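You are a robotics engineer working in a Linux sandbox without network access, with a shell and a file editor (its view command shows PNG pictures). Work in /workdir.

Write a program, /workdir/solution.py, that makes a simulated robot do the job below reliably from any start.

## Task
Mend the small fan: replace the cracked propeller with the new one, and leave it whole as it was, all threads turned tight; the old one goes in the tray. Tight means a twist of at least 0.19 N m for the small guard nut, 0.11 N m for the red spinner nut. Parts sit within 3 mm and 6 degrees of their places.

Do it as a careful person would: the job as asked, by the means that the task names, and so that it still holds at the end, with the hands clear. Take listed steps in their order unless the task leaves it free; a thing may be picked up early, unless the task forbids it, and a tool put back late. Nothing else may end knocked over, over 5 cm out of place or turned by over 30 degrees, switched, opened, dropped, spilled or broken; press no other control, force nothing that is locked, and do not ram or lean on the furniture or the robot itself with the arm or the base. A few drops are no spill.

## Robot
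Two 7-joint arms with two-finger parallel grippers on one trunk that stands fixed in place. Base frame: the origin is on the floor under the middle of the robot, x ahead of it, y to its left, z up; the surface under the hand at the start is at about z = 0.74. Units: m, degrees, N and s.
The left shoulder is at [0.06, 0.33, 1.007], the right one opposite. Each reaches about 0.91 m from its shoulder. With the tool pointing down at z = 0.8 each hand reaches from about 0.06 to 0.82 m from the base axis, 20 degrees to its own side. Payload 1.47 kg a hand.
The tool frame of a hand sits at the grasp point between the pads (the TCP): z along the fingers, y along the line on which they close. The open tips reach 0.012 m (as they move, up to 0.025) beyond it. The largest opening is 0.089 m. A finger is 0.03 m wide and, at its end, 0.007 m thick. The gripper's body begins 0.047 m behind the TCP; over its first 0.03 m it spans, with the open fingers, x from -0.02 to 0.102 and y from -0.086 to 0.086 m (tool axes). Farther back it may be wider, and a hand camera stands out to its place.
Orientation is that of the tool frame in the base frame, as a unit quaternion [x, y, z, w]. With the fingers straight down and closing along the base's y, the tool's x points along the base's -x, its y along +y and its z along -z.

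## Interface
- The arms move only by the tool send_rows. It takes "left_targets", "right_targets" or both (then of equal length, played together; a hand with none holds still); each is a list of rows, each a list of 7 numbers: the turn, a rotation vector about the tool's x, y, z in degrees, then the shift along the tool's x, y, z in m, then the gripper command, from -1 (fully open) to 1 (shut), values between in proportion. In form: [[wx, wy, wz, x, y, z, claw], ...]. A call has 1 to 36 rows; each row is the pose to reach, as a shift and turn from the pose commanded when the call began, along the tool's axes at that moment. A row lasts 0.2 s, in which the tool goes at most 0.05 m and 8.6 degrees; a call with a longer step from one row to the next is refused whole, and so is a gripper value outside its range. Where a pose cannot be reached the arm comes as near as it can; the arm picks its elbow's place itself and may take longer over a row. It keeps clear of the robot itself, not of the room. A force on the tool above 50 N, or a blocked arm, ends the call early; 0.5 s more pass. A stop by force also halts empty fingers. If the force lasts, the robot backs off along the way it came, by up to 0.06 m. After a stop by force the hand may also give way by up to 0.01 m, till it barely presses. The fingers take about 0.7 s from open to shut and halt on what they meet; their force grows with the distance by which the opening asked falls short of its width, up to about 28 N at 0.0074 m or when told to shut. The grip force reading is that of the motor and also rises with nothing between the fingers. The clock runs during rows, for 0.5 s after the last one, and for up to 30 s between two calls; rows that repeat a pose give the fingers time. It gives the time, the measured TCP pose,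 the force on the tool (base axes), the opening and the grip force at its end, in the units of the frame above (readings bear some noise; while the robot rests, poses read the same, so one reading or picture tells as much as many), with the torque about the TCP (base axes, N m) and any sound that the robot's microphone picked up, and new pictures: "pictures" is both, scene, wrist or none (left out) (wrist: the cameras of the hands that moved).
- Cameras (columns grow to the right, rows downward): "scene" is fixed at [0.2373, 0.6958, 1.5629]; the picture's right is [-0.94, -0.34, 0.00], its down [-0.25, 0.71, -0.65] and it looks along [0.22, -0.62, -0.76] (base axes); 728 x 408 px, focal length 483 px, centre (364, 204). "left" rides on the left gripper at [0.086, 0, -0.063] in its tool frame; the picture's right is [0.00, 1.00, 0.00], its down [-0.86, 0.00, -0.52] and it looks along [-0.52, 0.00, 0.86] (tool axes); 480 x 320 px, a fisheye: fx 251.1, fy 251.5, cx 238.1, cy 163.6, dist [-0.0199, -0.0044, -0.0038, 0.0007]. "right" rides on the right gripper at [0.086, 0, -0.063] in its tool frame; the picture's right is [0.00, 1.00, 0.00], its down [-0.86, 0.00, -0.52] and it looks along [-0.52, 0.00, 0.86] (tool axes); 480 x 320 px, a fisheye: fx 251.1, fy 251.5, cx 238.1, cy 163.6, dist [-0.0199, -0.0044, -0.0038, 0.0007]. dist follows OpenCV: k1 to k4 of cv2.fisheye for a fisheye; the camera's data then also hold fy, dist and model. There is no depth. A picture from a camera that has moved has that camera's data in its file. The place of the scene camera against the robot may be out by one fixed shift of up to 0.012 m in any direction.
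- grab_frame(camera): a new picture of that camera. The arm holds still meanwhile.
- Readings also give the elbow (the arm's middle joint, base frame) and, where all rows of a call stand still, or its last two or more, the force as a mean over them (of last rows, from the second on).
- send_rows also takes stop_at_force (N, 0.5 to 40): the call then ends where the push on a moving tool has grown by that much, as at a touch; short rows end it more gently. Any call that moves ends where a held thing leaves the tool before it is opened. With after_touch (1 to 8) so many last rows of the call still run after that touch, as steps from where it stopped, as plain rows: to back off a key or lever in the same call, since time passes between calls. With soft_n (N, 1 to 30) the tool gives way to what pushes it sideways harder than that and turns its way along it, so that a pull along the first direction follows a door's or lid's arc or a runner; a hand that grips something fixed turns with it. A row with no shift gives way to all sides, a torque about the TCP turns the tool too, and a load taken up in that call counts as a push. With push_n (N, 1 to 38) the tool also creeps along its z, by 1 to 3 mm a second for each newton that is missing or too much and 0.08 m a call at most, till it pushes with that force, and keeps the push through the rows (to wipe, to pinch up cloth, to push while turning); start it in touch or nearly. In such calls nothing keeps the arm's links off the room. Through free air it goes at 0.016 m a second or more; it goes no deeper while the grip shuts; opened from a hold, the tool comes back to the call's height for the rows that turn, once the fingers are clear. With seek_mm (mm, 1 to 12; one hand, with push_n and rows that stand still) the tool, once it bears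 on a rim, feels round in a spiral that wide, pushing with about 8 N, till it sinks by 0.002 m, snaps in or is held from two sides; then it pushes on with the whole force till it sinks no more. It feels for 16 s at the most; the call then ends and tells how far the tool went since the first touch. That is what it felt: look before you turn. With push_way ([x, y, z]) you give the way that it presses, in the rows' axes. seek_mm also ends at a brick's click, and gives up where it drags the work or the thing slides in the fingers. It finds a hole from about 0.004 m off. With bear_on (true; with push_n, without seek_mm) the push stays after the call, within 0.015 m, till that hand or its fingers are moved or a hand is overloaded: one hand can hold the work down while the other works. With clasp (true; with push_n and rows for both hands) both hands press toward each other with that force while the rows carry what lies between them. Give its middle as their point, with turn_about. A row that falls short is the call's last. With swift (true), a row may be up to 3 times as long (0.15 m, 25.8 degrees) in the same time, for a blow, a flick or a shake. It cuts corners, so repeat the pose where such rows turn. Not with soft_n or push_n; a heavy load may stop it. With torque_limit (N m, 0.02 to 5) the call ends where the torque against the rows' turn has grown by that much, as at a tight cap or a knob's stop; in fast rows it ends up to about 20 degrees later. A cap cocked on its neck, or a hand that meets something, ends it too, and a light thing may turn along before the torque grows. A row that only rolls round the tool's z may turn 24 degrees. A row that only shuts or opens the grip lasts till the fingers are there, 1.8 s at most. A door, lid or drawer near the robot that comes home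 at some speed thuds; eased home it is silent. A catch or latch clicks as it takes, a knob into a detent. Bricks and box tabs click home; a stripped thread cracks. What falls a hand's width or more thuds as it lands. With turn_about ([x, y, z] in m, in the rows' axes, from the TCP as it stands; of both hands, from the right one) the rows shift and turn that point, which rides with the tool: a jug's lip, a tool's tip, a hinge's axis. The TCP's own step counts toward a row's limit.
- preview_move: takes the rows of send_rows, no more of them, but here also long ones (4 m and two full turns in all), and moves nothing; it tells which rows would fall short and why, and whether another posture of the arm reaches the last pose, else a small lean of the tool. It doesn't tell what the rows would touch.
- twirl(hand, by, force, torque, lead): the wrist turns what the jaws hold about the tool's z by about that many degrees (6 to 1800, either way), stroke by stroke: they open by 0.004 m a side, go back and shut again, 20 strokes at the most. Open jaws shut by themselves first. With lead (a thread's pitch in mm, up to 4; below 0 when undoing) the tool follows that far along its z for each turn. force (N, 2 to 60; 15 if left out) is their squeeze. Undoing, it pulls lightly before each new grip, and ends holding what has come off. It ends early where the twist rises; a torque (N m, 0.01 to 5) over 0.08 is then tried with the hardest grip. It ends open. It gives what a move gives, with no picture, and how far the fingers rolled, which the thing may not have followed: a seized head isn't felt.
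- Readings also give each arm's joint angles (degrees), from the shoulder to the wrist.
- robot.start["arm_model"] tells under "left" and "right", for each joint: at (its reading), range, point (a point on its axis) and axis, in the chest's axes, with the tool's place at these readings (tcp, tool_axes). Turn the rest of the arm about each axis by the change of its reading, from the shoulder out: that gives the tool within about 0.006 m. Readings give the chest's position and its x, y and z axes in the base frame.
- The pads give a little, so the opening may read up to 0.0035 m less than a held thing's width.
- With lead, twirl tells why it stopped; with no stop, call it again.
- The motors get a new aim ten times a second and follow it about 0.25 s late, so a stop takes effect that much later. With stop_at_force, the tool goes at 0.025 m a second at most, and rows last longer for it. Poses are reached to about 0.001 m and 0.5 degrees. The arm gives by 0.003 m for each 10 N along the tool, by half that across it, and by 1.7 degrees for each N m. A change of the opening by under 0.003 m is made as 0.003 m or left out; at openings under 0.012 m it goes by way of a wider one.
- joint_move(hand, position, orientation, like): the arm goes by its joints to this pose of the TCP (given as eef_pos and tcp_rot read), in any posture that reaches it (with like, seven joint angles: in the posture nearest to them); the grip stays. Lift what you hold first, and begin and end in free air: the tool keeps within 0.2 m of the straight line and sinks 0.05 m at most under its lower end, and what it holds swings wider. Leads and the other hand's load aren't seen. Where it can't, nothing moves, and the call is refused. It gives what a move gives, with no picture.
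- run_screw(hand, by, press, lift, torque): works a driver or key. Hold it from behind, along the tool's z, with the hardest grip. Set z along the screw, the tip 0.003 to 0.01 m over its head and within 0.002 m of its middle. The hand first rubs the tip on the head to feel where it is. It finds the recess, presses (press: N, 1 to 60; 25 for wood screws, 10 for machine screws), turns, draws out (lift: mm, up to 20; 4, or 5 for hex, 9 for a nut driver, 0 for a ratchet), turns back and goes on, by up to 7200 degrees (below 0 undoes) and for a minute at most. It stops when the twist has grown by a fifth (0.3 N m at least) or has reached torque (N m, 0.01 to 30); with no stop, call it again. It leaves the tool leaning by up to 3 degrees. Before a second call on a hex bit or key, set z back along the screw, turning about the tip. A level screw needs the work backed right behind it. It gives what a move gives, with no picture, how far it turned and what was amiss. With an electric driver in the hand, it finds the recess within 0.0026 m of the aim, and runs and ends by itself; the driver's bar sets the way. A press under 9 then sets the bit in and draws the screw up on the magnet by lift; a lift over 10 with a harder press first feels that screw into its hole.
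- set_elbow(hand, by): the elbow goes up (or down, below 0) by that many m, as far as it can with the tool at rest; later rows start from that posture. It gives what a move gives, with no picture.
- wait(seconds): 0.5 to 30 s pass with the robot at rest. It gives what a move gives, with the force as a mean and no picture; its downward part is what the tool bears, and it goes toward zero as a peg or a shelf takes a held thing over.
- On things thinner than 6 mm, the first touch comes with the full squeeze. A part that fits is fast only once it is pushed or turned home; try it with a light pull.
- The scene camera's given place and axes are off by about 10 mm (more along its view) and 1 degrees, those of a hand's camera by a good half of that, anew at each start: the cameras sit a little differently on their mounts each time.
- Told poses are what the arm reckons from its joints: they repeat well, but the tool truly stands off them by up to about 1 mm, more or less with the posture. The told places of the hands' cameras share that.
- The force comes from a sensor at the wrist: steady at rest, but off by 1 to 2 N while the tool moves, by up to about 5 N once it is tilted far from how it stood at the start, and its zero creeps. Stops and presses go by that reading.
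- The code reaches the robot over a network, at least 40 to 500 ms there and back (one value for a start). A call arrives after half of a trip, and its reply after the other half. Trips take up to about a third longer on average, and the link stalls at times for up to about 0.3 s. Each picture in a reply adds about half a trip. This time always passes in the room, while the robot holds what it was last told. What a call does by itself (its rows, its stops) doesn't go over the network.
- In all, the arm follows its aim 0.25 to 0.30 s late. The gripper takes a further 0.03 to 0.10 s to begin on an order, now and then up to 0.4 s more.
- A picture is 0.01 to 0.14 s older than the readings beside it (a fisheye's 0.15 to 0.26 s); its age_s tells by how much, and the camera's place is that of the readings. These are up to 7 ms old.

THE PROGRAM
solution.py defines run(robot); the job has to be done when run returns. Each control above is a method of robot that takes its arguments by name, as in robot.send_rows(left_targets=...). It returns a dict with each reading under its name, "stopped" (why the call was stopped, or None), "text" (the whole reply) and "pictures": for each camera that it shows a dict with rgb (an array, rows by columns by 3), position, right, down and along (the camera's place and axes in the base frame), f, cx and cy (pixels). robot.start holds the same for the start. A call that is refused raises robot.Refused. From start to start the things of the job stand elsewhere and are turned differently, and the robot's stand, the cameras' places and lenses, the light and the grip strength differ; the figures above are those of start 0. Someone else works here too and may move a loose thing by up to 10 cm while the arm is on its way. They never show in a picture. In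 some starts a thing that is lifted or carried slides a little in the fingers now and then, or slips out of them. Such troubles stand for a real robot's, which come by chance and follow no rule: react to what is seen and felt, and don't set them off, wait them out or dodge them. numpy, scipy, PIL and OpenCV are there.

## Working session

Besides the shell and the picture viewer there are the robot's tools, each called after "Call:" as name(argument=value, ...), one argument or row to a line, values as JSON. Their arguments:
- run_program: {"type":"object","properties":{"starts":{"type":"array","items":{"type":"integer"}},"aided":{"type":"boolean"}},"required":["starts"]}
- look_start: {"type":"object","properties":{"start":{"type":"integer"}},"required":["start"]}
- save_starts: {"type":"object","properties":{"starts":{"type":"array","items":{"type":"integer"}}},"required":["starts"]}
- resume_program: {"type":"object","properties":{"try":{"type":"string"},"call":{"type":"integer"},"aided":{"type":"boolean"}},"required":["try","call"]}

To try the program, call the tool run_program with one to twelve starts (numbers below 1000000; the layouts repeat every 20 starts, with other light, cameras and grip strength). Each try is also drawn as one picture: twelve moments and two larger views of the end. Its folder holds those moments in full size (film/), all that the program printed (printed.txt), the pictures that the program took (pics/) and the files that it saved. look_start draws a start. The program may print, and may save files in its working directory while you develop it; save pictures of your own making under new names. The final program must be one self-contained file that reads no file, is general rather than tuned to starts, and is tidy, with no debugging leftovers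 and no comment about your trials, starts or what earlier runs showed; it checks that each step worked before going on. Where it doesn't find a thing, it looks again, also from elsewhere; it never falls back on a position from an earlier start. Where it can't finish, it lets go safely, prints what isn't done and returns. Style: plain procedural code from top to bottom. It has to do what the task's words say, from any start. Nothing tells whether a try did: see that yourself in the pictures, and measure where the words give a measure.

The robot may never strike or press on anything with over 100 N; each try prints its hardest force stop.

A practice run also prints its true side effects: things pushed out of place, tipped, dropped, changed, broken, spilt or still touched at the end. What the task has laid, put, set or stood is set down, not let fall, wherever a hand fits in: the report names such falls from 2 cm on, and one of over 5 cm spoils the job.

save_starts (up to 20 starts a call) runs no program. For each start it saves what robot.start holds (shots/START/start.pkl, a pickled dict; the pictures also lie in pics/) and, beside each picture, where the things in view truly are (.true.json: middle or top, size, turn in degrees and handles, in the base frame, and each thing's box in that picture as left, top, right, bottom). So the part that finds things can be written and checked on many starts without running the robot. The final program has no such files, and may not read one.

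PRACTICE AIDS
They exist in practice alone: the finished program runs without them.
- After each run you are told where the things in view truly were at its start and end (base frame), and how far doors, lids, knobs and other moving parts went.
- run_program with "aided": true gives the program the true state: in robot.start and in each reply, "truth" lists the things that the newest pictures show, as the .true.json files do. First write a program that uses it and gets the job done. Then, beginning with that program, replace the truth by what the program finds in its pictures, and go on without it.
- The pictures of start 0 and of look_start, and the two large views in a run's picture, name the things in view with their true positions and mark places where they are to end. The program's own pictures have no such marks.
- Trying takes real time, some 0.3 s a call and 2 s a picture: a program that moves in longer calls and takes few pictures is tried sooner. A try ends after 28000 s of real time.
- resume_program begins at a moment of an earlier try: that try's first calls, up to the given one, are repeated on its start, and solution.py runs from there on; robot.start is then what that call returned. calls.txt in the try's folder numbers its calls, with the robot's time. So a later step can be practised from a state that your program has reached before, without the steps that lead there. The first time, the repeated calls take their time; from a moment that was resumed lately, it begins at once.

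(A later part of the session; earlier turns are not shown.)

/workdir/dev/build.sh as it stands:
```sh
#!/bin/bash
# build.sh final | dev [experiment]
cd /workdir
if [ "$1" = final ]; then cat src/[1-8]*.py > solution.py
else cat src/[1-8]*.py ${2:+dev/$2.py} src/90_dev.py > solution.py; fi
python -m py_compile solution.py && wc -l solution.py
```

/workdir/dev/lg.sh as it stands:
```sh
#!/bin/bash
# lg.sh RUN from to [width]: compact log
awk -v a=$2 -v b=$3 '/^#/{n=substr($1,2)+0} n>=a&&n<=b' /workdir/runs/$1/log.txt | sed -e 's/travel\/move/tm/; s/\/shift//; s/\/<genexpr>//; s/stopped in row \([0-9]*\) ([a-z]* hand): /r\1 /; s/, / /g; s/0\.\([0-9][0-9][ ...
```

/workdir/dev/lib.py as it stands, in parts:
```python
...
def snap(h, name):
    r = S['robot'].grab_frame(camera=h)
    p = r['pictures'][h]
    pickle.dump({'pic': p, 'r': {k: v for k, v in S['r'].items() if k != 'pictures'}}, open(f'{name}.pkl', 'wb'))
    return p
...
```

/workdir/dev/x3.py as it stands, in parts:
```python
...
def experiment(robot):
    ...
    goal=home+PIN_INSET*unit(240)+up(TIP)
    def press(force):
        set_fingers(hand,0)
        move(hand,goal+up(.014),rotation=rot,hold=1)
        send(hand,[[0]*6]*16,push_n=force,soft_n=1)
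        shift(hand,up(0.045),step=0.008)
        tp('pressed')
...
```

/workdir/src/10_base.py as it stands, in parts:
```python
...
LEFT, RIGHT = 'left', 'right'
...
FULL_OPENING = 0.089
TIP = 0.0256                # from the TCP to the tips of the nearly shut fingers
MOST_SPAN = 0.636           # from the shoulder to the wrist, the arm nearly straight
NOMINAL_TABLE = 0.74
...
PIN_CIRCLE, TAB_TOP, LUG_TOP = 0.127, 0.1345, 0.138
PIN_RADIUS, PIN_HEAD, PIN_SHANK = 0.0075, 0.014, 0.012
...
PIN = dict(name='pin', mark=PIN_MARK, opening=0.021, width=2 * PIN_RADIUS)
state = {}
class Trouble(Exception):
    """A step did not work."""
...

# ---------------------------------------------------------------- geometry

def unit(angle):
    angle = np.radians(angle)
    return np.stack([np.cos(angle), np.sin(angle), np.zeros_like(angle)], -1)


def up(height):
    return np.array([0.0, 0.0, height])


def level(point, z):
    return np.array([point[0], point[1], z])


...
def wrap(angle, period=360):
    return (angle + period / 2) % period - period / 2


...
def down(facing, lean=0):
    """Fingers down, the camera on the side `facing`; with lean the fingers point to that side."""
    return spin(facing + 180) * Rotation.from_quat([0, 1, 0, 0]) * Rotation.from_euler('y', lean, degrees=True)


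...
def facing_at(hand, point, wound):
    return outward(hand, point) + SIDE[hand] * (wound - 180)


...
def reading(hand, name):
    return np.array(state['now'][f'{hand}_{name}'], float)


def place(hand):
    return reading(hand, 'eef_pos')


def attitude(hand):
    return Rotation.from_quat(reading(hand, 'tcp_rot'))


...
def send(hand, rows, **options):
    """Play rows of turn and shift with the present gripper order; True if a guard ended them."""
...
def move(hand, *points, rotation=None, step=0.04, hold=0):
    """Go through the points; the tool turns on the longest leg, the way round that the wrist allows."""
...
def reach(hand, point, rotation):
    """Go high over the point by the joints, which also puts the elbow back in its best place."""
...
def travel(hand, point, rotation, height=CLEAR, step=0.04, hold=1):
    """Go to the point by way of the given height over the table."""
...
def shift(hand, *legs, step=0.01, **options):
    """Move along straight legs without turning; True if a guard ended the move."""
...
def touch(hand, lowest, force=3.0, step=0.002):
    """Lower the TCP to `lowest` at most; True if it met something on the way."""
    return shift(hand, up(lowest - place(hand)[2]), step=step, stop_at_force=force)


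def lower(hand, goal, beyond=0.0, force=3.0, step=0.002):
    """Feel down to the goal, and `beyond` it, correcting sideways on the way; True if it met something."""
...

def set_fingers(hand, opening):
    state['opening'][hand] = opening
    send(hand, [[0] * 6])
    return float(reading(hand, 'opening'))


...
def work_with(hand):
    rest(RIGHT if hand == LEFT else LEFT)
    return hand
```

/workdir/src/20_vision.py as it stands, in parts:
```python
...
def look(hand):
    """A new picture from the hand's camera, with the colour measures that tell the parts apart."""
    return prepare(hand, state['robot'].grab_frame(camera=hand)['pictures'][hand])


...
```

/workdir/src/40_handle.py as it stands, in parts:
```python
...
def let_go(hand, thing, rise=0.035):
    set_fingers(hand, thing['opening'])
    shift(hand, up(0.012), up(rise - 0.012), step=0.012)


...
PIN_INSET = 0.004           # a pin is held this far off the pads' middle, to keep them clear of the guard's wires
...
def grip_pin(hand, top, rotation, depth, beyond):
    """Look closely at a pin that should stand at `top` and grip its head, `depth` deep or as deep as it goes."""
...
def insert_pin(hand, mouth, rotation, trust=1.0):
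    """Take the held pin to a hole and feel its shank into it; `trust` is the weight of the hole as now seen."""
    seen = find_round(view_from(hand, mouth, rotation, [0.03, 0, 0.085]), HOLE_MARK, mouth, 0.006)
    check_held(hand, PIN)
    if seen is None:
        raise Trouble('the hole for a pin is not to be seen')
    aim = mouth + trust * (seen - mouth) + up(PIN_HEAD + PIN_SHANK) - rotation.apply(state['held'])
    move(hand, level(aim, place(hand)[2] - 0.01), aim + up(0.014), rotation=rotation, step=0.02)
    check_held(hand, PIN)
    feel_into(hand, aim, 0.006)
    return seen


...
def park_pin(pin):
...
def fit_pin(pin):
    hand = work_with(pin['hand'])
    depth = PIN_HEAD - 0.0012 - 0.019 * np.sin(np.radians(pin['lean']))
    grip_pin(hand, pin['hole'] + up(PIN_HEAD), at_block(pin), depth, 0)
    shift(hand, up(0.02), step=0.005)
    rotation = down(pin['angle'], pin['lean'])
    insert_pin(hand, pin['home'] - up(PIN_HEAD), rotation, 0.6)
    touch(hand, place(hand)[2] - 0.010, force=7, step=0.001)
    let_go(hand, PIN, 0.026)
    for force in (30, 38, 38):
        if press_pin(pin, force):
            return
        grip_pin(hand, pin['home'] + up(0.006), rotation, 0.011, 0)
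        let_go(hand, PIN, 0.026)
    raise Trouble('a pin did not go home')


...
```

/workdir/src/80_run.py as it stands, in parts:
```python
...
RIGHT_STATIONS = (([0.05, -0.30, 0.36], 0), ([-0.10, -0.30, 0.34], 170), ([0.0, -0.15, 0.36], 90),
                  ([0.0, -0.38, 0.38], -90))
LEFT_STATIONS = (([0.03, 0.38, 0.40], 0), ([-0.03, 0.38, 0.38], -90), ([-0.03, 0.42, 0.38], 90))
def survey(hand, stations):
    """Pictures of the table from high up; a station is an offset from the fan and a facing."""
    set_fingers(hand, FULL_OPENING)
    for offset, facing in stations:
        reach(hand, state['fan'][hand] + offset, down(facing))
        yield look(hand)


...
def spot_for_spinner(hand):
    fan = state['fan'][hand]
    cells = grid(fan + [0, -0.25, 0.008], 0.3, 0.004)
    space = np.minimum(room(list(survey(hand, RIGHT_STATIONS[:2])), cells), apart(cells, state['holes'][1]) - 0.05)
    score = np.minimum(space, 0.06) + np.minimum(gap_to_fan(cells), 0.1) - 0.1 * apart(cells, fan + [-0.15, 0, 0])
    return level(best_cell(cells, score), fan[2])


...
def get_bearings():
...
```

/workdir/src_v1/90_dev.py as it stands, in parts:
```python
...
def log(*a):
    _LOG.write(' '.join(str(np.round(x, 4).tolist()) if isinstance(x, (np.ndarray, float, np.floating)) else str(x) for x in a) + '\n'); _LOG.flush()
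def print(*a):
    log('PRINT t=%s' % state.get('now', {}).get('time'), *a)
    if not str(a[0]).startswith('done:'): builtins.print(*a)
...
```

Call:
run_program(
  starts=[47,22,23,29,30,33],
  aided=true,
)

```text
start 47: the program ran to its end; ended at 994 s after 355 calls; force stops 0; side effects: none; picture: runs/021_start47/film.png
truly, at the start (base frame, m): new propeller middle [0.532, 0.327, 0.757], turned -2.0 degrees; small front guard middle [0.615, 0.03, 0.9], turned -90.0 degrees; small rear guard middle [0.615, 0.03, 0.855], turned -90.0 degrees; small guard nut middle [0.605, 0.03, 0.842], turned -90.0 degrees; red spinner nut middle [0.605, 0.03, 0.9], turned -90.0 degrees; black guard pin middle [0.732, 0.03, 0.876], turned -90.0 degrees; black guard pin middle [0.541, 0.14, 0.876], turned -90.0 degrees; black guard pin middle [0.542, -0.08, 0.876], turned -90.0 degrees; cracked propeller middle [0.605, 0.02, 0.874], turned -90.0 degrees; guard scrap top [0.666, -0.316, 0.744], turned -116.0 degrees
truly, at the end (base frame, m): new propeller middle [0.605, 0.021, 0.874], turned -87.0 degrees; small front guard middle [0.615, 0.03, 0.9], turned -90.0 degrees; small rear guard middle [0.615, 0.03, 0.855], turned -90.0 degrees; red spinner nut middle [0.605, 0.03, 0.9], turned -62.0 degrees; black guard pin middle [0.734, 0.026, 0.881], turned -94.0 degrees; black guard pin middle [0.541, 0.14, 0.875], turned 90.0 degrees; black guard pin middle [0.542, -0.08, 0.875], turned -89.0 degrees; cracked propeller middle [0.665, -0.313, 0.761], turned 153.0 degrees; guard scrap top [0.666, -0.316, 0.744], turned -116.0 degrees; rubber cord bush middle [0.535, 0.72, 0.755], turned -90.0 degrees

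start 22: the program ran to its end; ended at 113 s after 73 calls; force stops 0; side effects: none; picture: runs/021_start22/film.png
truly, at the start (base frame, m): new propeller middle [0.535, 0.351, 0.757], turned -134.0 degrees; small front guard middle [0.565, 0.08, 0.9], turned -90.0 degrees; small rear guard middle [0.565, 0.08, 0.855], turned -90.0 degrees; small guard nut middle [0.555, 0.08, 0.842], turned -90.0 degrees; red spinner nut middle [0.555, 0.08, 0.9], turned -90.0 degrees; black guard pin middle [0.682, 0.08, 0.876], turned -90.0 degrees; black guard pin middle [0.491, 0.19, 0.876], turned -90.0 degrees; black guard pin middle [0.492, -0.03, 0.876], turned -90.0 degrees; cracked propeller middle [0.555, 0.07, 0.874], turned -90.0 degrees; guard scrap top [0.639, -0.139, 0.744], turned -97.0 degrees
truly, at the end (base frame, m): new propeller middle [0.535, 0.351, 0.757], turned -134.0 degrees; small front guard middle [0.565, 0.08, 0.9], turned -90.0 degrees; small rear guard middle [0.565, 0.08, 0.855], turned -90.0 degrees; small guard nut middle [0.555, 0.08, 0.842], turned -90.0 degrees; red spinner nut middle [0.555, 0.08, 0.9], turned -90.0 degrees; black guard pin middle [0.5, -0.241, 0.748], turned -16.0 degrees; black guard pin middle [0.491, 0.19, 0.876], turned -90.0 degrees; black guard pin middle [0.492, -0.03, 0.876], turned -90.0 degrees; cracked propeller middle [0.555, 0.07, 0.874], turned -90.0 degrees; guard scrap top [0.639, -0.139, 0.744], turned -97.0 degrees; tray middle [0.639, -0.139, 0.755], turned -97.0 degrees
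the held thing slipped out park_pin

start 23: the program ran to its end; ended at 985 s after 385 calls; force stops 0; side effects: none; picture: runs/021_start23/film.png
truly, at the start (base frame, m): new propeller middle [0.42, 0.304, 0.757], turned -153.0 degrees; small front guard middle [0.465, 0.03, 0.9], turned -90.0 degrees; small rear guard middle [0.465, 0.03, 0.855], turned -90.0 degrees; small guard nut middle [0.455, 0.03, 0.842], turned -90.0 degrees; red spinner nut middle [0.455, 0.03, 0.9], turned -90.0 degrees; black guard pin middle [0.582, 0.03, 0.876], turned -90.0 degrees; black guard pin middle [0.391, 0.14, 0.876], turned -90.0 degrees; black guard pin middle [0.391, -0.08, 0.876], turned -90.0 degrees; cracked propeller middle [0.455, 0.02, 0.874], turned -90.0 degrees; guard scrap top [0.615, -0.283, 0.744], turned -88.0 degrees; leaflet middle [0.715, 0.225, 0.873], turned -91.0 degrees
truly, at the end (base frame, m): new propeller middle [0.446, 0.036, 0.874], turned 149.0 degrees; small front guard middle [0.465, 0.03, 0.9], turned -90.0 degrees; small rear guard middle [0.465, 0.03, 0.855], turned -90.0 degrees; red spinner nut middle [0.455, 0.03, 0.9], turned 146.0 degrees; black guard pin middle [0.582, 0.03, 0.875], turned 92.0 degrees; black guard pin middle [0.392, 0.14, 0.875], turned 88.0 degrees; black guard pin middle [0.223, -0.062, 0.748], turned -12.0 degrees; cracked propeller middle [0.599, -0.271, 0.761], turned 146.0 degrees; guard scrap top [0.615, -0.283, 0.744], turned -88.0 degrees; yellow cross screwdriver middle [0.519, 0.725, 0.848], turned 83.0 degrees; rubber cord bush middle [0.385, 0.72, 0.755], turned -90.0 degrees; red fibre washer middle [0.31, 0.78, 0.751], turned -90.0 degrees; grey pivot cap middle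 [0.385, 0.79, 0.747], turned -90.0 degrees
a pin is not where it should be
a pin is not where it should be
a pin is not where it should be

start 29: the program ran to its end; ended at 930 s after 358 calls; force stops 0; side effects: none; picture: runs/021_start29/film.png
truly, at the start (base frame, m): new propeller middle [0.377, 0.289, 0.757], turned 108.0 degrees; small front guard middle [0.465, -0.07, 0.9], turned -90.0 degrees; small rear guard middle [0.465, -0.07, 0.855], turned -90.0 degrees; small guard nut middle [0.455, -0.07, 0.842], turned -90.0 degrees; red spinner nut middle [0.455, -0.07, 0.9], turned -90.0 degrees; black guard pin middle [0.582, -0.07, 0.876], turned -90.0 degrees; black guard pin middle [0.391, 0.04, 0.876], turned -90.0 degrees; black guard pin middle [0.392, -0.18, 0.876], turned -90.0 degrees; cracked propeller middle [0.455, -0.08, 0.874], turned -90.0 degrees; guard scrap top [0.526, -0.342, 0.744], turned -58.0 degrees; tray middle [0.526, -0.342, 0.755], turned -58.0 degrees
truly, at the end (base frame, m): new propeller middle [0.464, -0.065, 0.874], turned 27.0 degrees; small front guard middle [0.465, -0.07, 0.9], turned -90.0 degrees; small rear guard middle [0.465, -0.07, 0.855], turned -90.0 degrees; red spinner nut middle [0.455, -0.07, 0.9], turned -59.0 degrees; black guard pin middle [0.582, -0.07, 0.875], turned 92.0 degrees; black guard pin middle [0.391, 0.04, 0.875], turned 89.0 degrees; black guard pin middle [0.392, -0.18, 0.875], turned -89.0 degrees; cracked propeller middle [0.509, -0.345, 0.761], turned 151.0 degrees; guard scrap top [0.526, -0.342, 0.744], turned -58.0 degrees; yellow cross screwdriver middle [0.519, 0.625, 0.848], turned 83.0 degrees; rubber cord bush middle [0.385, 0.62, 0.755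], turned -90.0 degrees; red fibre washer middle [0.31, 0.68, 0.751], turned -90.0 degrees; grey pivot cap middle [0.385, 0.69, 0.747], turned -90.0 degrees; pointer dial middle [0.465, 0.69, 0.751], turned -60.0 degrees; toothed tilt ring middle [0.32, 0.765, 0.744], turned -90.0 degrees; black capacitor middle [0.395, 0.775, 0.755], turned -96.0 degrees

start 30: the program ran to its end; ended at 940 s after 357 calls; force stops 0; side effects: none; picture: runs/021_start30/film.png
truly, at the start (base frame, m): new propeller middle [0.436, 0.39, 0.757], turned 157.0 degrees; small front guard middle [0.465, 0.03, 0.9], turned -90.0 degrees; small rear guard middle [0.465, 0.03, 0.855], turned -90.0 degrees; small guard nut middle [0.455, 0.03, 0.842], turned -90.0 degrees; red spinner nut middle [0.455, 0.03, 0.9], turned -90.0 degrees; black guard pin middle [0.582, 0.03, 0.876], turned -90.0 degrees; black guard pin middle [0.391, 0.14, 0.876], turned -90.0 degrees; black guard pin middle [0.391, -0.08, 0.876], turned -90.0 degrees; cracked propeller middle [0.455, 0.02, 0.874], turned -90.0 degrees; guard scrap top [0.463, -0.192, 0.744], turned -91.0 degrees; leaflet middle [0.745, 0.304, 0.873], turned -92.0 degrees
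truly, at the end (base frame, m): new propeller middle [0.446, 0.035, 0.874], turned 149.0 degrees; small front guard middle [0.465, 0.03, 0.9], turned -90.0 degrees; small rear guard middle [0.465, 0.03, 0.855], turned -90.0 degrees; red spinner nut middle [0.455, 0.03, 0.9], turned 27.0 degrees; black guard pin middle [0.582, 0.03, 0.875], turned 93.0 degrees; black guard pin middle [0.392, 0.14, 0.875], turned 87.0 degrees; black guard pin middle [0.392, -0.08, 0.875], turned -89.0 degrees; cracked propeller middle [0.477, -0.201, 0.761], turned -68.0 degrees; guard scrap top [0.463, -0.192, 0.744], turned -91.0 degrees; yellow cross screwdriver middle [0.519, 0.725, 0.848], turned 83.0 degrees; rubber cord bush middle [0.385, 0.72, 0.755], turned -90.0 degrees; red fibre washer middle [0.31, 0.78, 0.751], turned -90.0 degrees; grey pivot cap middle [0.385, 0.79, 0.747], turned -90.0 degrees

start 33: the program ran to its end; ended at 956 s after 368 calls; force stops 0; side effects: none; picture: runs/021_start33/film.png
truly, at the start (base frame, m): new propeller middle [0.473, 0.413, 0.757], turned 91.0 degrees; small front guard middle [0.515, -0.02, 0.9], turned -90.0 degrees; small rear guard middle [0.515, -0.02, 0.855], turned -90.0 degrees; red spinner nut middle [0.505, -0.02, 0.9], turned -90.0 degrees; black guard pin middle [0.632, -0.02, 0.876], turned -90.0 degrees; black guard pin middle [0.441, 0.09, 0.876], turned -90.0 degrees; black guard pin middle [0.442, -0.13, 0.876], turned -90.0 degrees; cracked propeller middle [0.505, -0.03, 0.874], turned -90.0 degrees; guard scrap top [0.669, -0.301, 0.744], turned -94.0 degrees
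truly, at the end (base frame, m): new propeller middle [0.514, -0.015, 0.874], turned 26.0 degrees; small front guard middle [0.515, -0.02, 0.9], turned -90.0 degrees; small rear guard middle [0.515, -0.02, 0.855], turned -90.0 degrees; red spinner nut middle [0.505, -0.02, 0.9], turned 122.0 degrees; black guard pin middle [0.632, -0.02, 0.875], turned 89.0 degrees; black guard pin middle [0.441, 0.09, 0.875], turned 90.0 degrees; black guard pin middle [0.442, -0.13, 0.875], turned -90.0 degrees; cracked propeller middle [0.653, -0.317, 0.761], turned -154.0 degrees; guard scrap top [0.669, -0.301, 0.744], turned -94.0 degrees; yellow cross screwdriver middle [0.569, 0.675, 0.848], turned 83.0 degrees; rubber cord bush middle [0.435, 0.67, 0.755], turned -90.0 degrees; grey pivot cap middle [0.435, 0.74, 0.747], turned -90.0 degrees
```

```bash
cd /workdir; for s in 47 23 29 30 33; do echo == $s; grep PRINT runs/021_start$s/log.txt | grep -v "done: [a-z_]*$" | sed 's/PRINT t=[0-9.]* //; s/done: //' | tr '\n' ';'; echo; done; dev/lg.sh 021_start22 54 70 170; 
```

```text
== 47
room 0.0352;tray moved 0.0007 31.5523;hub short by 0.0001;spinner proud by 0.0002;guard turn -0.2112 short by 0.0002;guard proud by -0.0001;pin pressed True -0.0005;pin pressed True -0.0011;pin pressed False -0.0017;
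== 23
room 0.0293;tray moved 0.0003 28.7413;hub short by -0.0002;spinner proud by 0.0004;guard turn -0.0261 short by 0.0001;guard proud by -0.0;pin pressed False -0.0146;a pin is not where it should be;a pin is not where it should be;a pin is not where it should be;pin pressed True -0.001;pin pressed True -0.0008;
== 29
room 0.0055;tray moved 0.0013 29.0205;hub short by -0.0004;spinner proud by 0.0004;guard turn -0.3748 short by 0.0002;guard proud by -0.0001;pin pressed True -0.0011;pin pressed True -0.0012;pin pressed True -0.001;
== 30
room 0.0108;tray moved 0.0004 28.0733;hub short by -0.0002;spinner proud by 0.0002;guard turn -0.4585 short by 0.0003;guard proud by 0.0004;pin pressed True -0.0011;pin pressed True -0.0012;pin pressed True -0.0013;
== 33
room 0.0175;tray moved 0.0013 29.1723;hub short by -0.0001;spinner proud by 0.0001;guard turn -0.2726 short by 0.0002;guard proud by -0.0002;pin pressed True -0.0011;pin pressed True -0.001;pin pressed True -0.001;
#54 L park_pin/grip_pin/reach/move p [.5537 .0788 1.0485] fac 93.1 tilt 0.2 F [0.3 0.3 -0.4] Tz 0.01 w .0207 
#55 L park_pin/grip_pin/reach joint_move p [.6464 .0789 1.0489] fac 0.1 tilt 0.2 F [0.3 0.4 -0.4] Tz 0.0 w .0207 
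#56 L park_pin/grip_pin/view_from/tm p [.6454 .0792 .9667] fac 0.0 tilt 0.1 F [0.0 0.2 -0.2] Tz 0.01 w .0207 
#57 pic p020 left park_pin/grip_pin/view_from/look
#58 L park_pin/grip_pin/move p [.6849 .0793 .9238] fac 0.0 tilt 0.1 F [0.0 0.4 -0.2] Tz 0.0 w .0207 
#59 L park_pin/grip_pin/lower p [.6843 .0785 .9061] fac 0.0 tilt 0.1 F [0.1 0.6 0.0] Tz 0.01 w .0207 
#60 L park_pin/grip_pin/lower p [.686 .0787 .9023] fac -0.0 tilt 0.2 F [-0.2 0.5 2.6] Tz 0.01 w .0207 
#61 L park_pin/grip_pin/sf p [.6864 .0798 .9025] fac 0.0 tilt 0.2 F [-0.5 1.6 4.1] Tz 0.01 w .0148 
#62 L park_pin p [.6859 .0791 .9415] fac -0.1 tilt 0.1 F [0.2 0.5 -0.4] Tz 0.0 w .0148 ['heard: pop']
#63 L park_pin/insert_pin/view_from/tm p [.4995 -.0187 .9893] fac -57.6 tilt 0.4 F [-0.4 -0.2 -0.1] Tz 0.0 w 0.0 ['heard: thud' 'r11 the held thing left the tool; the com
PRINT t=98.5 the held thing slipped out park_pin
#64 L views_round/sf p [.4994 -.0188 .9893] fac -57.5 tilt 0.4 F [0.0 0.1 0.2] Tz 0.02 w .0888 
#65 L views_round/reach/move p [.4991 -.0188 1.0485] fac -57.6 tilt 0.4 F [0.1 0.3 -0.2] Tz 0.01 w .0888 
#66 L views_round/reach joint_move p [.5389 -.0502 1.0486] fac -38.5 tilt 0.1 F [0.1 0.5 -0.3] Tz 0.0 w .0888 
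#67 pic p021 left views_round/look
#68 L views_round/reach joint_move p [.4619 -.0518 1.049] fac -138.5 tilt 0.2 F [0.0 0.2 -0.1] Tz 0.01 w .0888 
#69 pic p022 left views_round/look
#70 L views_round/reach joint_move p [.5229 .0252 1.0487] fac 61.8 tilt 0.3 F [0.4 0.0 -0.1] Tz 0.01 w .0888 
```

```bash
cd /workdir && dev/lg.sh 021_start47 336 356 150 | grep -v "pic p\|/sf"; echo; n=$(grep -n "PRINT.*fit_guard" runs/021_start23/log.txt | cut -d: -f1); sed -n "$((n+1))p" runs/021_start23/log.txt | cut -c1-20; dev/lg.sh 021_start23 301 335 150 | grep -v "pic p\|/sf\|reach"
```

```text
#336 L fit_pin/grip_pin/move p [.444 -.1516 .806] fac -89.9 tilt 14.1 F [0.3 0.2 0.9] Tz -0.05 w .0208 
#337 L fit_pin/grip_pin/lower p [.444 -.1493 .7898] fac -89.8 tilt 14.0 F [-0.1 0.4 0.7] Tz -0.04 w .0208 
#338 L fit_pin/grip_pin/lower p [.444 -.1508 .7857] fac -89.9 tilt 14.1 F [0.0 0.2 0.7] Tz -0.04 w .0208 
#340 L fit_pin p [.4434 -.1505 .8061] fac -89.9 tilt 14.1 F [0.2 0.3 0.6] Tz -0.05 w .0148 
#341 L fit_pin/insert_pin/view_from/tm p [.6827 .0307 .9887] fac -0.3 tilt 13.9 F [0.2 0.3 0.5] Tz -0.06 w .0148 
#342 L fit_pin/insert_pin/view_from/tm p [.6837 .0312 .9542] fac -0.5 tilt 14.4 F [0.1 0.9 6.7] Tz -0.05 w .0148 
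#344 L fit_pin/insert_pin/move p [.7291 .0301 .925] fac -0.5 tilt 14.0 F [0.2 0.4 0.4] Tz -0.06 w .0148 
#345 L fit_pin/insert_pin/feel_into/lower p [.7302 .0313 .9207] fac -0.5 tilt 13.9 F [0.1 0.3 0.4] Tz -0.06 w .0148 
#346 L fit_pin/insert_pin/feel_into/lower p [.7299 .0303 .9107] fac -0.5 tilt 13.9 F [0.1 0.2 0.4] Tz -0.05 w .0148 
#347 L fit_pin/touch p [.7301 .0302 .909] fac -0.5 tilt 13.9 F [0.3 0.3 1.0] Tz -0.07 w .0148 ['r10 TOUCH']
#349 L fit_pin/let_go p [.7296 .0308 .9351] fac -0.7 tilt 13.9 F [0.2 0.4 0.4] Tz -0.07 w .0208 
#351 L fit_pin/press_pin/move p [.7295 .0306 .9277] fac -0.7 tilt 13.9 F [0.0 0.2 0.4] Tz -0.05 w 0.0 
#352 L fit_pin/press_pin p [.7292 .0294 .912] fac -0.6 tilt 16.0 F [-1.0 1.6 29.3] Tz 0.0 w 0.0 
PRINT t=987.5 done: pin pressed False -.0017
#353 L fit_pin/press_pin p [.7263 .0315 .9407] fac -0.5 tilt 13.6 F [0.0 0.2 0.4] Tz -0.06 w 0.0 
PRINT t=989.7 done: fit_pin
#354 L rest/reach/move p [.727 .0317 1.048] fac -0.6 tilt 18.0 F [0.6 0.9 -1.1] Tz -0.09 w 0.0 
#355 L rest/reach joint_move p [.2994 .5297 1.0888] fac 63.5 tilt 0.1 F [0.2 0.3 0.4] Tz -0.03 w 0.0 

#298 t844.9 L fit_pi
#302 R fit_pin/grip_pin/view_from/tm p [.2935 -.1829 .8498] fac -89.8 tilt 0.2 F [-0.3 0.0 0.2] Tz 0.02 w .0208 
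#304 R fit_pin/grip_pin/move p [.2943 -.2218 .8014] fac -89.8 tilt 0.2 F [-0.2 0.0 0.1] Tz 0.02 w .0208 
#305 R fit_pin/grip_pin/lower p [.2939 -.2217 .7865] fac -89.8 tilt 0.2 F [-0.1 0.2 -0.2] Tz 0.03 w .0208 
#306 R fit_pin/grip_pin/lower p [.2941 -.2217 .7817] fac -89.8 tilt 0.2 F [0.1 0.3 0.2] Tz 0.02 w .0208 
#308 R fit_pin p [.2933 -.2223 .8015] fac -90.0 tilt 0.2 F [-0.2 0.0 0.0] Tz 0.02 w .0149 
#309 R fit_pin/insert_pin/view_from/tm p [.4055 -.0543 .9903] fac -119.6 tilt 0.2 F [0.0 0.1 0.0] Tz 0.02 w .0149 
#310 R fit_pin/insert_pin/view_from/tm p [.406 -.053 .9569] fac -119.6 tilt 0.0 F [-0.3 0.1 0.1] Tz 0.03 w .0149 
#312 R fit_pin/insert_pin/move p [.3888 -.0838 .9263] fac -119.6 tilt 0.2 F [0.0 0.0 0.3] Tz 0.02 w .0149 
#313 R fit_pin/insert_pin/feel_into/lower p [.3889 -.083 .9171] fac -119.6 tilt 0.1 F [-0.1 0.0 0.1] Tz 0.02 w .0149 
#314 R fit_pin/insert_pin/feel_into/lower p [.3891 -.0832 .9089] fac -119.6 tilt 0.0 F [0.5 0.7 0.5] Tz 0.02 w .0149 ['r12 TOUCH']
#315 R fit_pin/touch p [.3892 -.0832 .9084] fac -119.6 tilt 0.0 F [-0.6 -0.1 1.1] Tz 0.03 w .0149 ['r7 TOUCH']
#317 R fit_pin/let_go p [.3892 -.0841 .9342] fac -119.6 tilt 0.0 F [-0.3 0.2 0.1] Tz 0.02 w .0208 ['heard: thud']
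#319 R fit_pin/press_pin/move p [.3884 -.0837 .9268] fac -119.6 tilt 0.0 F [-0.4 0.1 0.0] Tz 0.03 w 0.0 
#320 R fit_pin/press_pin p [.3886 -.0839 .8983] fac -119.2 tilt 0.5 F [0.4 0.9 28.4] Tz 0.01 w 0.0 
PRINT t=882.8 done: pin pressed False -.0146
#321 R fit_pin/press_pin p [.3833 -.0882 .9404] fac -119.3 tilt 1.2 F [-0.5 -0.1 0.0] Tz 0.02 w 0.0 
#325 R fit_pin/grip_pin/view_from/tm p [.4076 -.0492 .9737] fac -119.7 tilt 0.0 F [-0.2 0.0 0.2] Tz 0.03 w .0208 
PRINT t=889.7 a pin is not where it should be
#330 R fit_pin/grip_pin/view_from/tm p [.294 -.1824 .8489] fac -90.4 tilt 0.4 F [-0.3 0.0 0.4] Tz 0.02 w .0208 
PRINT t=895.4 a pin is not where it should be
#335 R fit_pin/grip_pin/view_from/tm p [.2952 -.183 .8484] fac -89.8 tilt 0.2 F [-0.2 0.0 -0.2] Tz 0.03 w .0208 
```

```bash
cd /workdir && python - <<'E'
exec(open('/dev/stdin').read()) if False else None
def edit(p,*pairs):
    s=open(p).read()
    for a,b in pairs:
        assert s.count(a)>=1,(p,a)
        s=s.replace(a,b)
    open(p,'w').write(s)
def between(p,a,b,new):
    s=open(p).read(); i=s.index(a); j=s.index(b,i) if b else len(s)
    open(p,'w').write(s[:i]+new+s[j:])
open('/workdir/dev/ed.py','w').write('''
def edit(p,*pairs):
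    s=open(p).read()
    for a,b in pairs:
        assert s.count(a)>=1,(p,a)
        s=s.replace(a,b)
    open(p,'w').write(s)
def between(p,a,b,new):
    s=open(p).read(); i=s.index(a); j=s.index(b,i) if b else len(s)
    open(p,'w').write(s[:i]+new+s[j:])
''')
edit('src/10_base.py',("def set_fingers(",'''def press(hand, force, lowest):
    """Push straight down, giving way sideways, until the force or the height is reached; then ease off.

    Returns the height that the TCP came to and whether something snapped in.
    """
    zero, back = reading(hand, 'wrist_force'), attitude(hand).inv()
    steps, snapped = [], False
    for _ in range(18):
        push = reading(hand, 'wrist_force') - zero
        if snapped or push[2] > force or place(hand)[2] < lowest:
            break
        steps.append(level(0.0003 * push - 0.1 * 0, -0.003))
        send(hand, [[0, 0, 0, *back.apply(steps[-1])]] * 3)
        snapped = 'snap' in state['now']['text']
    height = place(hand)[2]
    slack = np.sum(steps, 0)
    slack[2] += start - height if False else 0
    return height, snapped


def set_fingers('''))
between('src/10_base.py',"def press(","def set_fingers(",'''def press(hand, force, lowest):
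    """Push straight down, giving way sideways, until the force or the height is reached or something snaps in.

    The hand then eases off without lifting. Returns whether there was a snap.
    """
    zero, back, aim = reading(hand, 'wrist_force'), attitude(hand).inv(), place(hand)
    snapped = False
    for _ in range(18):
        push = reading(hand, 'wrist_force') - zero
        if snapped or push[2] > force or place(hand)[2] < lowest:
            break
        step = level(0.0003 * push, -0.003)
        aim += step
        send(hand, [[0, 0, 0, *back.apply(step)]] * 3)
        snapped = 'snap' in state['now']['text']
    shift(hand, place(hand) - aim, step=0.004)
    return snapped


''')
between('src/40_handle.py',"    touch(hand, place(hand)[2] - 0.010, force=7","# ------",'''    press(hand, 30, pin['home'][2] - rotation.apply(state['held'])[2] + 0.0015)
    let_go(hand, PIN, 0.026)
    for _ in range(3):
        if press_pin(pin):
            return
        grip_pin(hand, pin['home'] + up(0.005), rotation, 0.011, 0)
        let_go(hand, PIN, 0.026)
    raise Trouble('a pin did not go home')


def press_pin(pin):
    """Press the pin's head with the shut fingers; True if it is then as low as it was at first."""
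    hand, rotation = pin['hand'], down(pin['angle'], pin['lean'])
    set_fingers(hand, 0)
    inset = min(PIN_INSET + 0.002 * pin['lean'], FINGER_HALF - 0.002)
    goal = pin['home'] + inset * unit(pin['angle']) - rotation.apply([0, 0, TIP])
    goal += up(min(FINGER_HALF, inset + PIN_RADIUS) * np.sin(np.radians(pin['lean'])))
    move(hand, goal + up(0.013), rotation=rotation, hold=1)
    lower(hand, goal, 0.004)
    print('done: pin stands', place(hand)[2] - goal[2])
    snapped = press(hand, 38, goal[2] - 0.003)
    proud = place(hand)[2] - goal[2]
    print('done: pin pressed', snapped, proud)
    shift(hand, up(0.03), step=0.01)
    return -0.003 < proud < (0.003 if snapped else 0.001)


''')
edit('src/40_handle.py',("[0.03, 0, 0.085]","[0.015, 0, 0.095]"),("0.019 * np.sin","(FINGER_HALF + PIN_INSET) * np.sin"))
edit('src/10_base.py',("MOST_SPAN =","FINGER_HALF = 0.015         # half the width of a finger\nMOST_SPAN ="))
E
cat > dev/x4.py <<'E'

def setup(robot):
    state.clear()
    state.update(robot=robot, now=robot.start, table=NOMINAL_TABLE, fan={}, at={},
                 opening={LEFT: FULL_OPENING, RIGHT: FULL_OPENING}, mount={LEFT: np.zeros(6), RIGHT: np.zeros(6)})
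    get_bearings()
def pins_truth(hand):
    look(hand)
    return [(t['centre'],t['tilt']) for t in state['truth'] if 'pin' in t['name'].split()]
def experiment(robot):
    setup(robot)
    rng=np.random.default_rng(int(state['fan'][RIGHT][0]*1e7))
    for pin in state['pins']:
        try:
            if pin['angle']<60:
                park_pin(pin); fit_pin(pin)
            hand=work_with(pin['hand']); fan=state['fan'][hand]
            top = fan + PIN_CIRCLE * unit(pin['angle']) + up(TAB_TOP + PIN_HEAD)
            rot=down(pin['angle'], pin['lean'])
            grip_pin(hand, top, rot, TAB_TOP + PIN_HEAD - LUG_TOP, 0.003)
            shift(hand, up(0.03), step=0.003)
            a=wrap(pin['angle'])%360
            b={0:-50,1:165,2:250}[int(round(a/120))%3]
            h=[0.19,0.19,0.08][rng.integers(3)] ; r=0.165 if h>.1 else 0.2
            if int(round(a/120))%3==2: h=0.19; r=.175
            p=fan+r*unit(b)+up(h)
            travel(hand,p,down(b),0.19,step=0.03)
            d=unit(b+(90 if a>60 else -90)); v=[0.01,0.03][rng.integers(2)]
            back=attitude(hand).inv()
            rows=[[0,0,0,*back.apply(d*v*(k+1)*(1 if k<2 else 2/(k+1))),1 if k<1 else 0.4] for k in range(3)]
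            state['now']=robot.send_rows(**{hand+'_targets':rows}); state['opening'][hand]=0.0267
            robot.wait(seconds=3)
            set_fingers(hand,FULL_OPENING)
            reach(hand,p,down(facing_at(hand,p,150)))
            T=pins_truth(hand)
            log('DROP h',h,'v',v*5,'at',p[:2]-fan[:2],[(np.round(np.array(c)-level(fan,.74),3).tolist(),t) for c,t in T if c[2]<.87])
        except Trouble as e:
            log('TROUBLE',e); set_fingers(hand,0.05)
    for hand,st in ((RIGHT,RIGHT_STATIONS),(LEFT,LEFT_STATIONS)):
        list(survey(work_with(hand),st))
    hand=work_with(RIGHT)
    if abs(state['fan'][hand][0]-.455)<.01:
        p=spot_for_spinner(hand); set_fingers(hand,0.021)
        p=level([.36,-.55],state['table'])
        for lean in (0,30,45,60,68):
            reach(hand,p,down(70)); travel(hand,p+up(0.055),down(70,lean),hold=2)
            touch(hand,p[2]); log('LEAN',lean,place(hand)[2]-p[2],reading(hand,'joint angles'))
            shift(hand,up(0.05))
E
dev/build.sh dev x4
```

```text
1204 solution.py
```

Call:
run_program(
  starts=[47,23,25,21,35,26],
  aided=true,
)

```text
start 47: the program ran to its end; ended at 193 s after 118 calls; force stops 0; side effects: guard pin1 is still touched; picture: runs/022_start47/film.png
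truly, at the start (base frame, m): new propeller middle [0.532, 0.327, 0.757], turned -2.0 degrees; small front guard middle [0.615, 0.03, 0.9], turned -90.0 degrees; small rear guard middle [0.615, 0.03, 0.855], turned -90.0 degrees; small guard nut middle [0.605, 0.03, 0.842], turned -90.0 degrees; red spinner nut middle [0.605, 0.03, 0.9], turned -90.0 degrees; black guard pin middle [0.732, 0.03, 0.876], turned -90.0 degrees; black guard pin middle [0.541, 0.14, 0.876], turned -90.0 degrees; black guard pin middle [0.542, -0.08, 0.876], turned -90.0 degrees; cracked propeller middle [0.605, 0.02, 0.874], turned -90.0 degrees; guard scrap top [0.666, -0.316, 0.744], turned -116.0 degrees
truly, at the end (base frame, m): new propeller middle [0.532, 0.327, 0.757], turned -2.0 degrees; small front guard middle [0.615, 0.03, 0.9], turned -90.0 degrees; small rear guard middle [0.615, 0.03, 0.855], turned -90.0 degrees; red spinner nut middle [0.605, 0.03, 0.9], turned -90.0 degrees; black guard pin middle [0.732, 0.03, 0.875], turned -90.0 degrees; black guard pin middle [0.541, 0.14, 0.876], turned -90.0 degrees; black guard pin middle [0.542, -0.08, 0.876], turned -90.0 degrees; cracked propeller middle [0.605, 0.02, 0.874], turned -90.0 degrees; guard scrap top [0.666, -0.316, 0.744], turned -116.0 degrees; leaflet middle [0.902, 0.113, 0.873], turned -88.0 degrees; tray middle [0.666, -0.316, 0.755], turned -116.0 degrees
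CRASH UnboundLocalError("cannot access local variable 'hand' where it is not associated with a value")

start 23: the program ran to its end; ended at 363 s after 217 calls; force stops 0; side effects: none; picture: runs/022_start23/film.png
truly, at the start (base frame, m): new propeller middle [0.42, 0.304, 0.757], turned -153.0 degrees; small front guard middle [0.465, 0.03, 0.9], turned -90.0 degrees; small rear guard middle [0.465, 0.03, 0.855], turned -90.0 degrees; small guard nut middle [0.455, 0.03, 0.842], turned -90.0 degrees; red spinner nut middle [0.455, 0.03, 0.9], turned -90.0 degrees; black guard pin middle [0.582, 0.03, 0.876], turned -90.0 degrees; black guard pin middle [0.391, 0.14, 0.876], turned -90.0 degrees; black guard pin middle [0.391, -0.08, 0.876], turned -90.0 degrees; cracked propeller middle [0.455, 0.02, 0.874], turned -90.0 degrees; guard scrap top [0.615, -0.283, 0.744], turned -88.0 degrees; leaflet middle [0.715, 0.225, 0.873], turned -91.0 degrees
truly, at the end (base frame, m): new propeller middle [0.42, 0.304, 0.757], turned -153.0 degrees; small front guard middle [0.465, 0.03, 0.9], turned -90.0 degrees; small rear guard middle [0.465, 0.03, 0.855], turned -90.0 degrees; small guard nut middle [0.455, 0.03, 0.842], turned -90.0 degrees; red spinner nut middle [0.455, 0.03, 0.9], turned -90.0 degrees; black guard pin middle [0.568, -0.143, 0.748], turned 161.0 degrees; black guard pin middle [0.406, 0.228, 0.748], turned -82.0 degrees; black guard pin middle [0.45, -0.149, 0.748], turned -55.0 degrees; cracked propeller middle [0.455, 0.02, 0.874], turned -90.0 degrees; guard scrap top [0.615, -0.283, 0.744], turned -88.0 degrees; yellow cross screwdriver middle [0.519, 0.725, 0.848], turned 83.0 degrees; tray middle [0.615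, -0.283, 0.755], turned -88.0 degrees; rubber cord bush middle [0.385, 0.72, 0.755], turned -90.0 degrees; red fibre washer middle [0.31, 0.78, 0.751], turned -90.0 degrees; grey pivot cap middle [0.385, 0.79, 0.747], turned -90.0 degrees

start 25: the program ran to its end; ended at 117 s after 71 calls; force stops 0; side effects: none; picture: runs/022_start25/film.png
truly, at the start (base frame, m): new propeller middle [0.587, 0.399, 0.757], turned -84.0 degrees; small front guard middle [0.565, 0.03, 0.9], turned -90.0 degrees; small rear guard middle [0.565, 0.03, 0.855], turned -90.0 degrees; red spinner nut middle [0.555, 0.03, 0.9], turned -90.0 degrees; black guard pin middle [0.682, 0.03, 0.876], turned -90.0 degrees; black guard pin middle [0.491, 0.14, 0.876], turned -90.0 degrees; black guard pin middle [0.492, -0.08, 0.876], turned -90.0 degrees; cracked propeller middle [0.555, 0.02, 0.874], turned -90.0 degrees; guard scrap top [0.6, -0.248, 0.744], turned -93.0 degrees
truly, at the end (base frame, m): new propeller middle [0.587, 0.399, 0.757], turned -84.0 degrees; small front guard middle [0.565, 0.03, 0.9], turned -90.0 degrees; small rear guard middle [0.565, 0.03, 0.855], turned -90.0 degrees; red spinner nut middle [0.555, 0.03, 0.9], turned -90.0 degrees; black guard pin middle [0.395, -0.152, 0.757], turned -169.0 degrees; black guard pin middle [0.491, 0.14, 0.876], turned -90.0 degrees; black guard pin middle [0.492, -0.08, 0.876], turned -90.0 degrees; cracked propeller middle [0.555, 0.02, 0.874], turned -90.0 degrees; guard scrap top [0.6, -0.248, 0.744], turned -93.0 degrees; tray middle [0.6, -0.248, 0.755], turned -93.0 degrees
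CRASH UnboundLocalError("cannot access local variable 'hand' where it is not associated with a value")

start 21: the program ran to its end; ended at 280 s after 183 calls; force stops 0; side effects: none; picture: runs/022_start21/film.png
truly, at the start (base frame, m): new propeller middle [0.54, 0.278, 0.757], turned -117.0 degrees; small front guard middle [0.515, 0.03, 0.9], turned -90.0 degrees; small rear guard middle [0.515, 0.03, 0.855], turned -90.0 degrees; small guard nut middle [0.505, 0.03, 0.842], turned -90.0 degrees; red spinner nut middle [0.505, 0.03, 0.9], turned -90.0 degrees; black guard pin middle [0.632, 0.03, 0.876], turned -90.0 degrees; black guard pin middle [0.441, 0.14, 0.876], turned -90.0 degrees; black guard pin middle [0.441, -0.08, 0.876], turned -90.0 degrees; cracked propeller middle [0.505, 0.02, 0.874], turned -90.0 degrees; guard scrap top [0.673, -0.242, 0.744], turned -95.0 degrees
truly, at the end (base frame, m): new propeller middle [0.54, 0.278, 0.757], turned -117.0 degrees; small front guard middle [0.515, 0.03, 0.9], turned -90.0 degrees; small rear guard middle [0.515, 0.03, 0.855], turned -90.0 degrees; small guard nut middle [0.505, 0.03, 0.842], turned -90.0 degrees; red spinner nut middle [0.505, 0.03, 0.9], turned -90.0 degrees; black guard pin middle [0.645, -0.138, 0.751], turned -146.0 degrees; black guard pin middle [0.339, 0.081, 0.748], turned 113.0 degrees; black guard pin middle [0.489, -0.069, 0.748], turned 2.0 degrees; cracked propeller middle [0.505, 0.02, 0.874], turned -90.0 degrees; guard scrap top [0.673, -0.242, 0.744], turned -95.0 degrees; yellow cross screwdriver middle [0.569, 0.725, 0.848], turned 83.0 degrees; rubber cord bush middle [0.435, 0.72, 0.755], turned -90.0 degrees; red fibre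 washer middle [0.36, 0.78, 0.751], turned -90.0 degrees; grey pivot cap middle [0.435, 0.79, 0.747], turned -90.0 degrees

start 35: the program ran to its end; ended at 173 s after 116 calls; force stops 0; side effects: guard pin1 is still touched; picture: runs/022_start35/film.png
truly, at the start (base frame, m): new propeller middle [0.687, 0.223, 0.757], turned -95.0 degrees; small front guard middle [0.615, 0.03, 0.9], turned -90.0 degrees; small rear guard middle [0.615, 0.03, 0.855], turned -90.0 degrees; small guard nut middle [0.605, 0.03, 0.842], turned -90.0 degrees; red spinner nut middle [0.605, 0.03, 0.9], turned -90.0 degrees; black guard pin middle [0.732, 0.03, 0.876], turned -90.0 degrees; black guard pin middle [0.541, 0.14, 0.876], turned -90.0 degrees; black guard pin middle [0.542, -0.08, 0.876], turned -90.0 degrees; cracked propeller middle [0.605, 0.02, 0.874], turned -90.0 degrees; guard scrap top [0.574, -0.282, 0.744], turned -105.0 degrees
truly, at the end (base frame, m): new propeller middle [0.687, 0.223, 0.757], turned -95.0 degrees; small front guard middle [0.615, 0.03, 0.9], turned -90.0 degrees; small rear guard middle [0.615, 0.03, 0.855], turned -90.0 degrees; red spinner nut middle [0.605, 0.03, 0.9], turned -90.0 degrees; black guard pin middle [0.732, 0.03, 0.875], turned -91.0 degrees; black guard pin middle [0.541, 0.14, 0.876], turned -90.0 degrees; black guard pin middle [0.542, -0.08, 0.876], turned -90.0 degrees; cracked propeller middle [0.605, 0.02, 0.874], turned -90.0 degrees; guard scrap top [0.574, -0.282, 0.744], turned -105.0 degrees; leaflet middle [0.928, 0.211, 0.873], turned -92.0 degrees; tray middle [0.574, -0.282, 0.755], turned -105.0 degrees
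CRASH UnboundLocalError("cannot access local variable 'hand' where it is not associated with a value")

start 26: the program ran to its end; ended at 269 s after 178 calls; force stops 0; side effects: none; picture: runs/022_start26/film.png
truly, at the start (base frame, m): new propeller middle [0.511, 0.295, 0.757], turned -5.0 degrees; small front guard middle [0.515, -0.02, 0.9], turned -90.0 degrees; small rear guard middle [0.515, -0.02, 0.855], turned -90.0 degrees; red spinner nut middle [0.505, -0.02, 0.9], turned -90.0 degrees; black guard pin middle [0.632, -0.02, 0.876], turned -90.0 degrees; black guard pin middle [0.441, 0.09, 0.876], turned -90.0 degrees; black guard pin middle [0.442, -0.13, 0.876], turned -90.0 degrees; cracked propeller middle [0.505, -0.03, 0.874], turned -90.0 degrees; guard scrap top [0.484, -0.395, 0.744], turned -124.0 degrees
truly, at the end (base frame, m): new propeller middle [0.511, 0.295, 0.757], turned -5.0 degrees; small front guard middle [0.515, -0.02, 0.9], turned -90.0 degrees; small rear guard middle [0.515, -0.02, 0.855], turned -90.0 degrees; small guard nut middle [0.505, -0.02, 0.842], turned -90.0 degrees; red spinner nut middle [0.505, -0.02, 0.9], turned -90.0 degrees; black guard pin middle [0.703, -0.041, 0.748], turned 140.0 degrees; black guard pin middle [0.281, -0.013, 0.748], turned 2.0 degrees; cracked propeller middle [0.505, -0.03, 0.874], turned -90.0 degrees; guard scrap top [0.484, -0.395, 0.744], turned -124.0 degrees; yellow cross screwdriver middle [0.569, 0.675, 0.848], turned 83.0 degrees; rubber cord bush middle [0.435, 0.67, 0.755], turned -90.0 degrees; red fibre washer middle [0.36, 0.73, 0.751], turned -90.0 degrees; tray middle [0.484, -0.395, 0.755], turned -124.0 degrees; grey pivot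 cap middle [0.435, 0.74, 0.747], turned -90.0 degrees
```

```bash
cd /workdir; for d in runs/022_*; do echo == $d; grep -h "^DROP\|^LEAN\|^TROUBLE\|PRINT" $d/log.txt | sed 's/PRINT t=[0-9.]* //; s/, / /g' | cut -c1-200;  grep "fit_pin/press \|fit_pin/press_pin/press " $d/log.txt | sed 's/.*fit_pin\/press_pin.*p \[/P [/; s/.*fit_pin\/press .*p \[/G [/' | awk -F'[][]' '{split($2,a,", ");split($4,f,", "); printf "%s%.1f/%.0f%s ", substr($1,1,1), a[3]*1000-900, f[3], ($0~/snap/?"*":"")} END{print ""}'; done
```

```text
== runs/022_start21
done: pin stands 0.0019
done: pin pressed True -0.0005
DROP h 0.08 v 0.15 at [0.1286 -0.1532] [([0.141 -0.169 0.011] 90)]
DROP h 0.19 v 0.05 at [-0.1594 0.0427] [([0.141 -0.169 0.011] 90) ([-0.165 0.05 0.008] 90)]
DROP h 0.19 v 0.15 at [-0.0599 -0.1644] [([0.141 -0.169 0.011] 90) ([-0.165 0.05 0.008] 90) ([-0.015 -0.1 0.008] 90)]
G8.0/3 G6.7/6 G6.2/7 G3.7/8 G3.6/12 G3.2/14 G2.7/18 G2.6/20 G2.1/22 G1.6/25 G0.5/26 P13.5/4 P13.5/7 P13.4/11 P13.3/14 P13.1/17 P11.0/17* 
== runs/022_start23
done: pin stands 0.0015
done: pin pressed True -0.0001
DROP h 0.08 v 0.05 at [0.1286 -0.1532] [([0.114 -0.173 0.008] 90)]
DROP h 0.19 v 0.05 at [-0.1594 0.0427] [([0.114 -0.173 0.008] 90) ([-0.048 0.198 0.008] 90)]
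DROP h 0.19 v 0.15 at [-0.0599 -0.1644] [([0.114 -0.173 0.008] 90) ([-0.048 0.198 0.008] 90) ([-0.004 -0.179 0.008] 90)]
LEAN 0 0.0265 [-33.1 6.2 -3.0 149.5 0.6 24.4 -106.8]
LEAN 30 0.0306 [-34.8 15.4 -13.8 135.7 38.6 52.1 -149.0]
LEAN 45 0.0297 [-40.5 24.5 -15.5 127.0 44.5 68.8 -158.1]
LEAN 60 0.0268 [-47.6 35.5 -13.8 117.4 47.6 84.2 -163.1]
LEAN 68 0.0244 [-50.3 41.6 -13.4 112.6 49.5 92.0 -165.5]
G9.2/4 G8.5/6 G7.8/9 G5.6/9 G5.6/13 G5.3/16 G4.6/18 G4.2/22 G3.8/23 G2.2/25 G2.0/28 G1.7/32 P14.4/4 P14.3/8 P14.3/12 P14.2/15 P12.7/16* 
== runs/022_start25
TROUBLE the held thing slipped out

== runs/022_start26
done: pin stands 0.0014
done: pin pressed True -0.0008
DROP h 0.19 v 0.15 at [0.1061 -0.1264] [([0.198 -0.022 0.008] 90)]
DROP h 0.08 v 0.05 at [-0.1932 0.0518] [([0.198 -0.022 0.008] 90) ([-0.224 0.006 0.008] 90)]
DROP h 0.19 v 0.05 at [-0.0599 -0.1644] [([0.198 -0.022 0.008] 90) ([-0.224 0.006 0.008] 90) ([-0.033 -0.143 0.013] 180)]
G8.7/3 G7.0/5 G4.8/6 G4.4/9 G3.7/12 G3.0/14 G1.2/16 P14.0/4 P13.9/8 P11.7/9* 
== runs/022_start35
done: pin stands -0.0001
TROUBLE stopped in row 3 (left hand): the arm was blocked; the commanded pose is now the measured one
G11.0/4 G10.3/6 G9.5/8 G8.8/10 G8.2/13 G5.1/12* P15.9/3 P15.8/6 P15.8/9 P15.0/11 P14.9/14 P14.8/17 P14.8/20 P14.8/23 P14.8/25 P14.8/27 P14.7/31 P14.7/34 P15.4/2 
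== runs/022_start47
done: pin stands 0.0004
TROUBLE stopped in row 3 (left hand): the arm was blocked; the commanded pose is now the measured one
G12.0/3 G11.2/6 G9.0/5 G8.7/8 G8.3/11 G7.8/13 G7.2/15 G4.5/14* P16.2/3 P16.1/6 P16.0/9 P15.0/11 P14.9/14 P14.7/16 P14.5/18 P14.4/22 P14.4/24 P14.4/27 P14.4/30 P14.4/32 P15.1/4 
```

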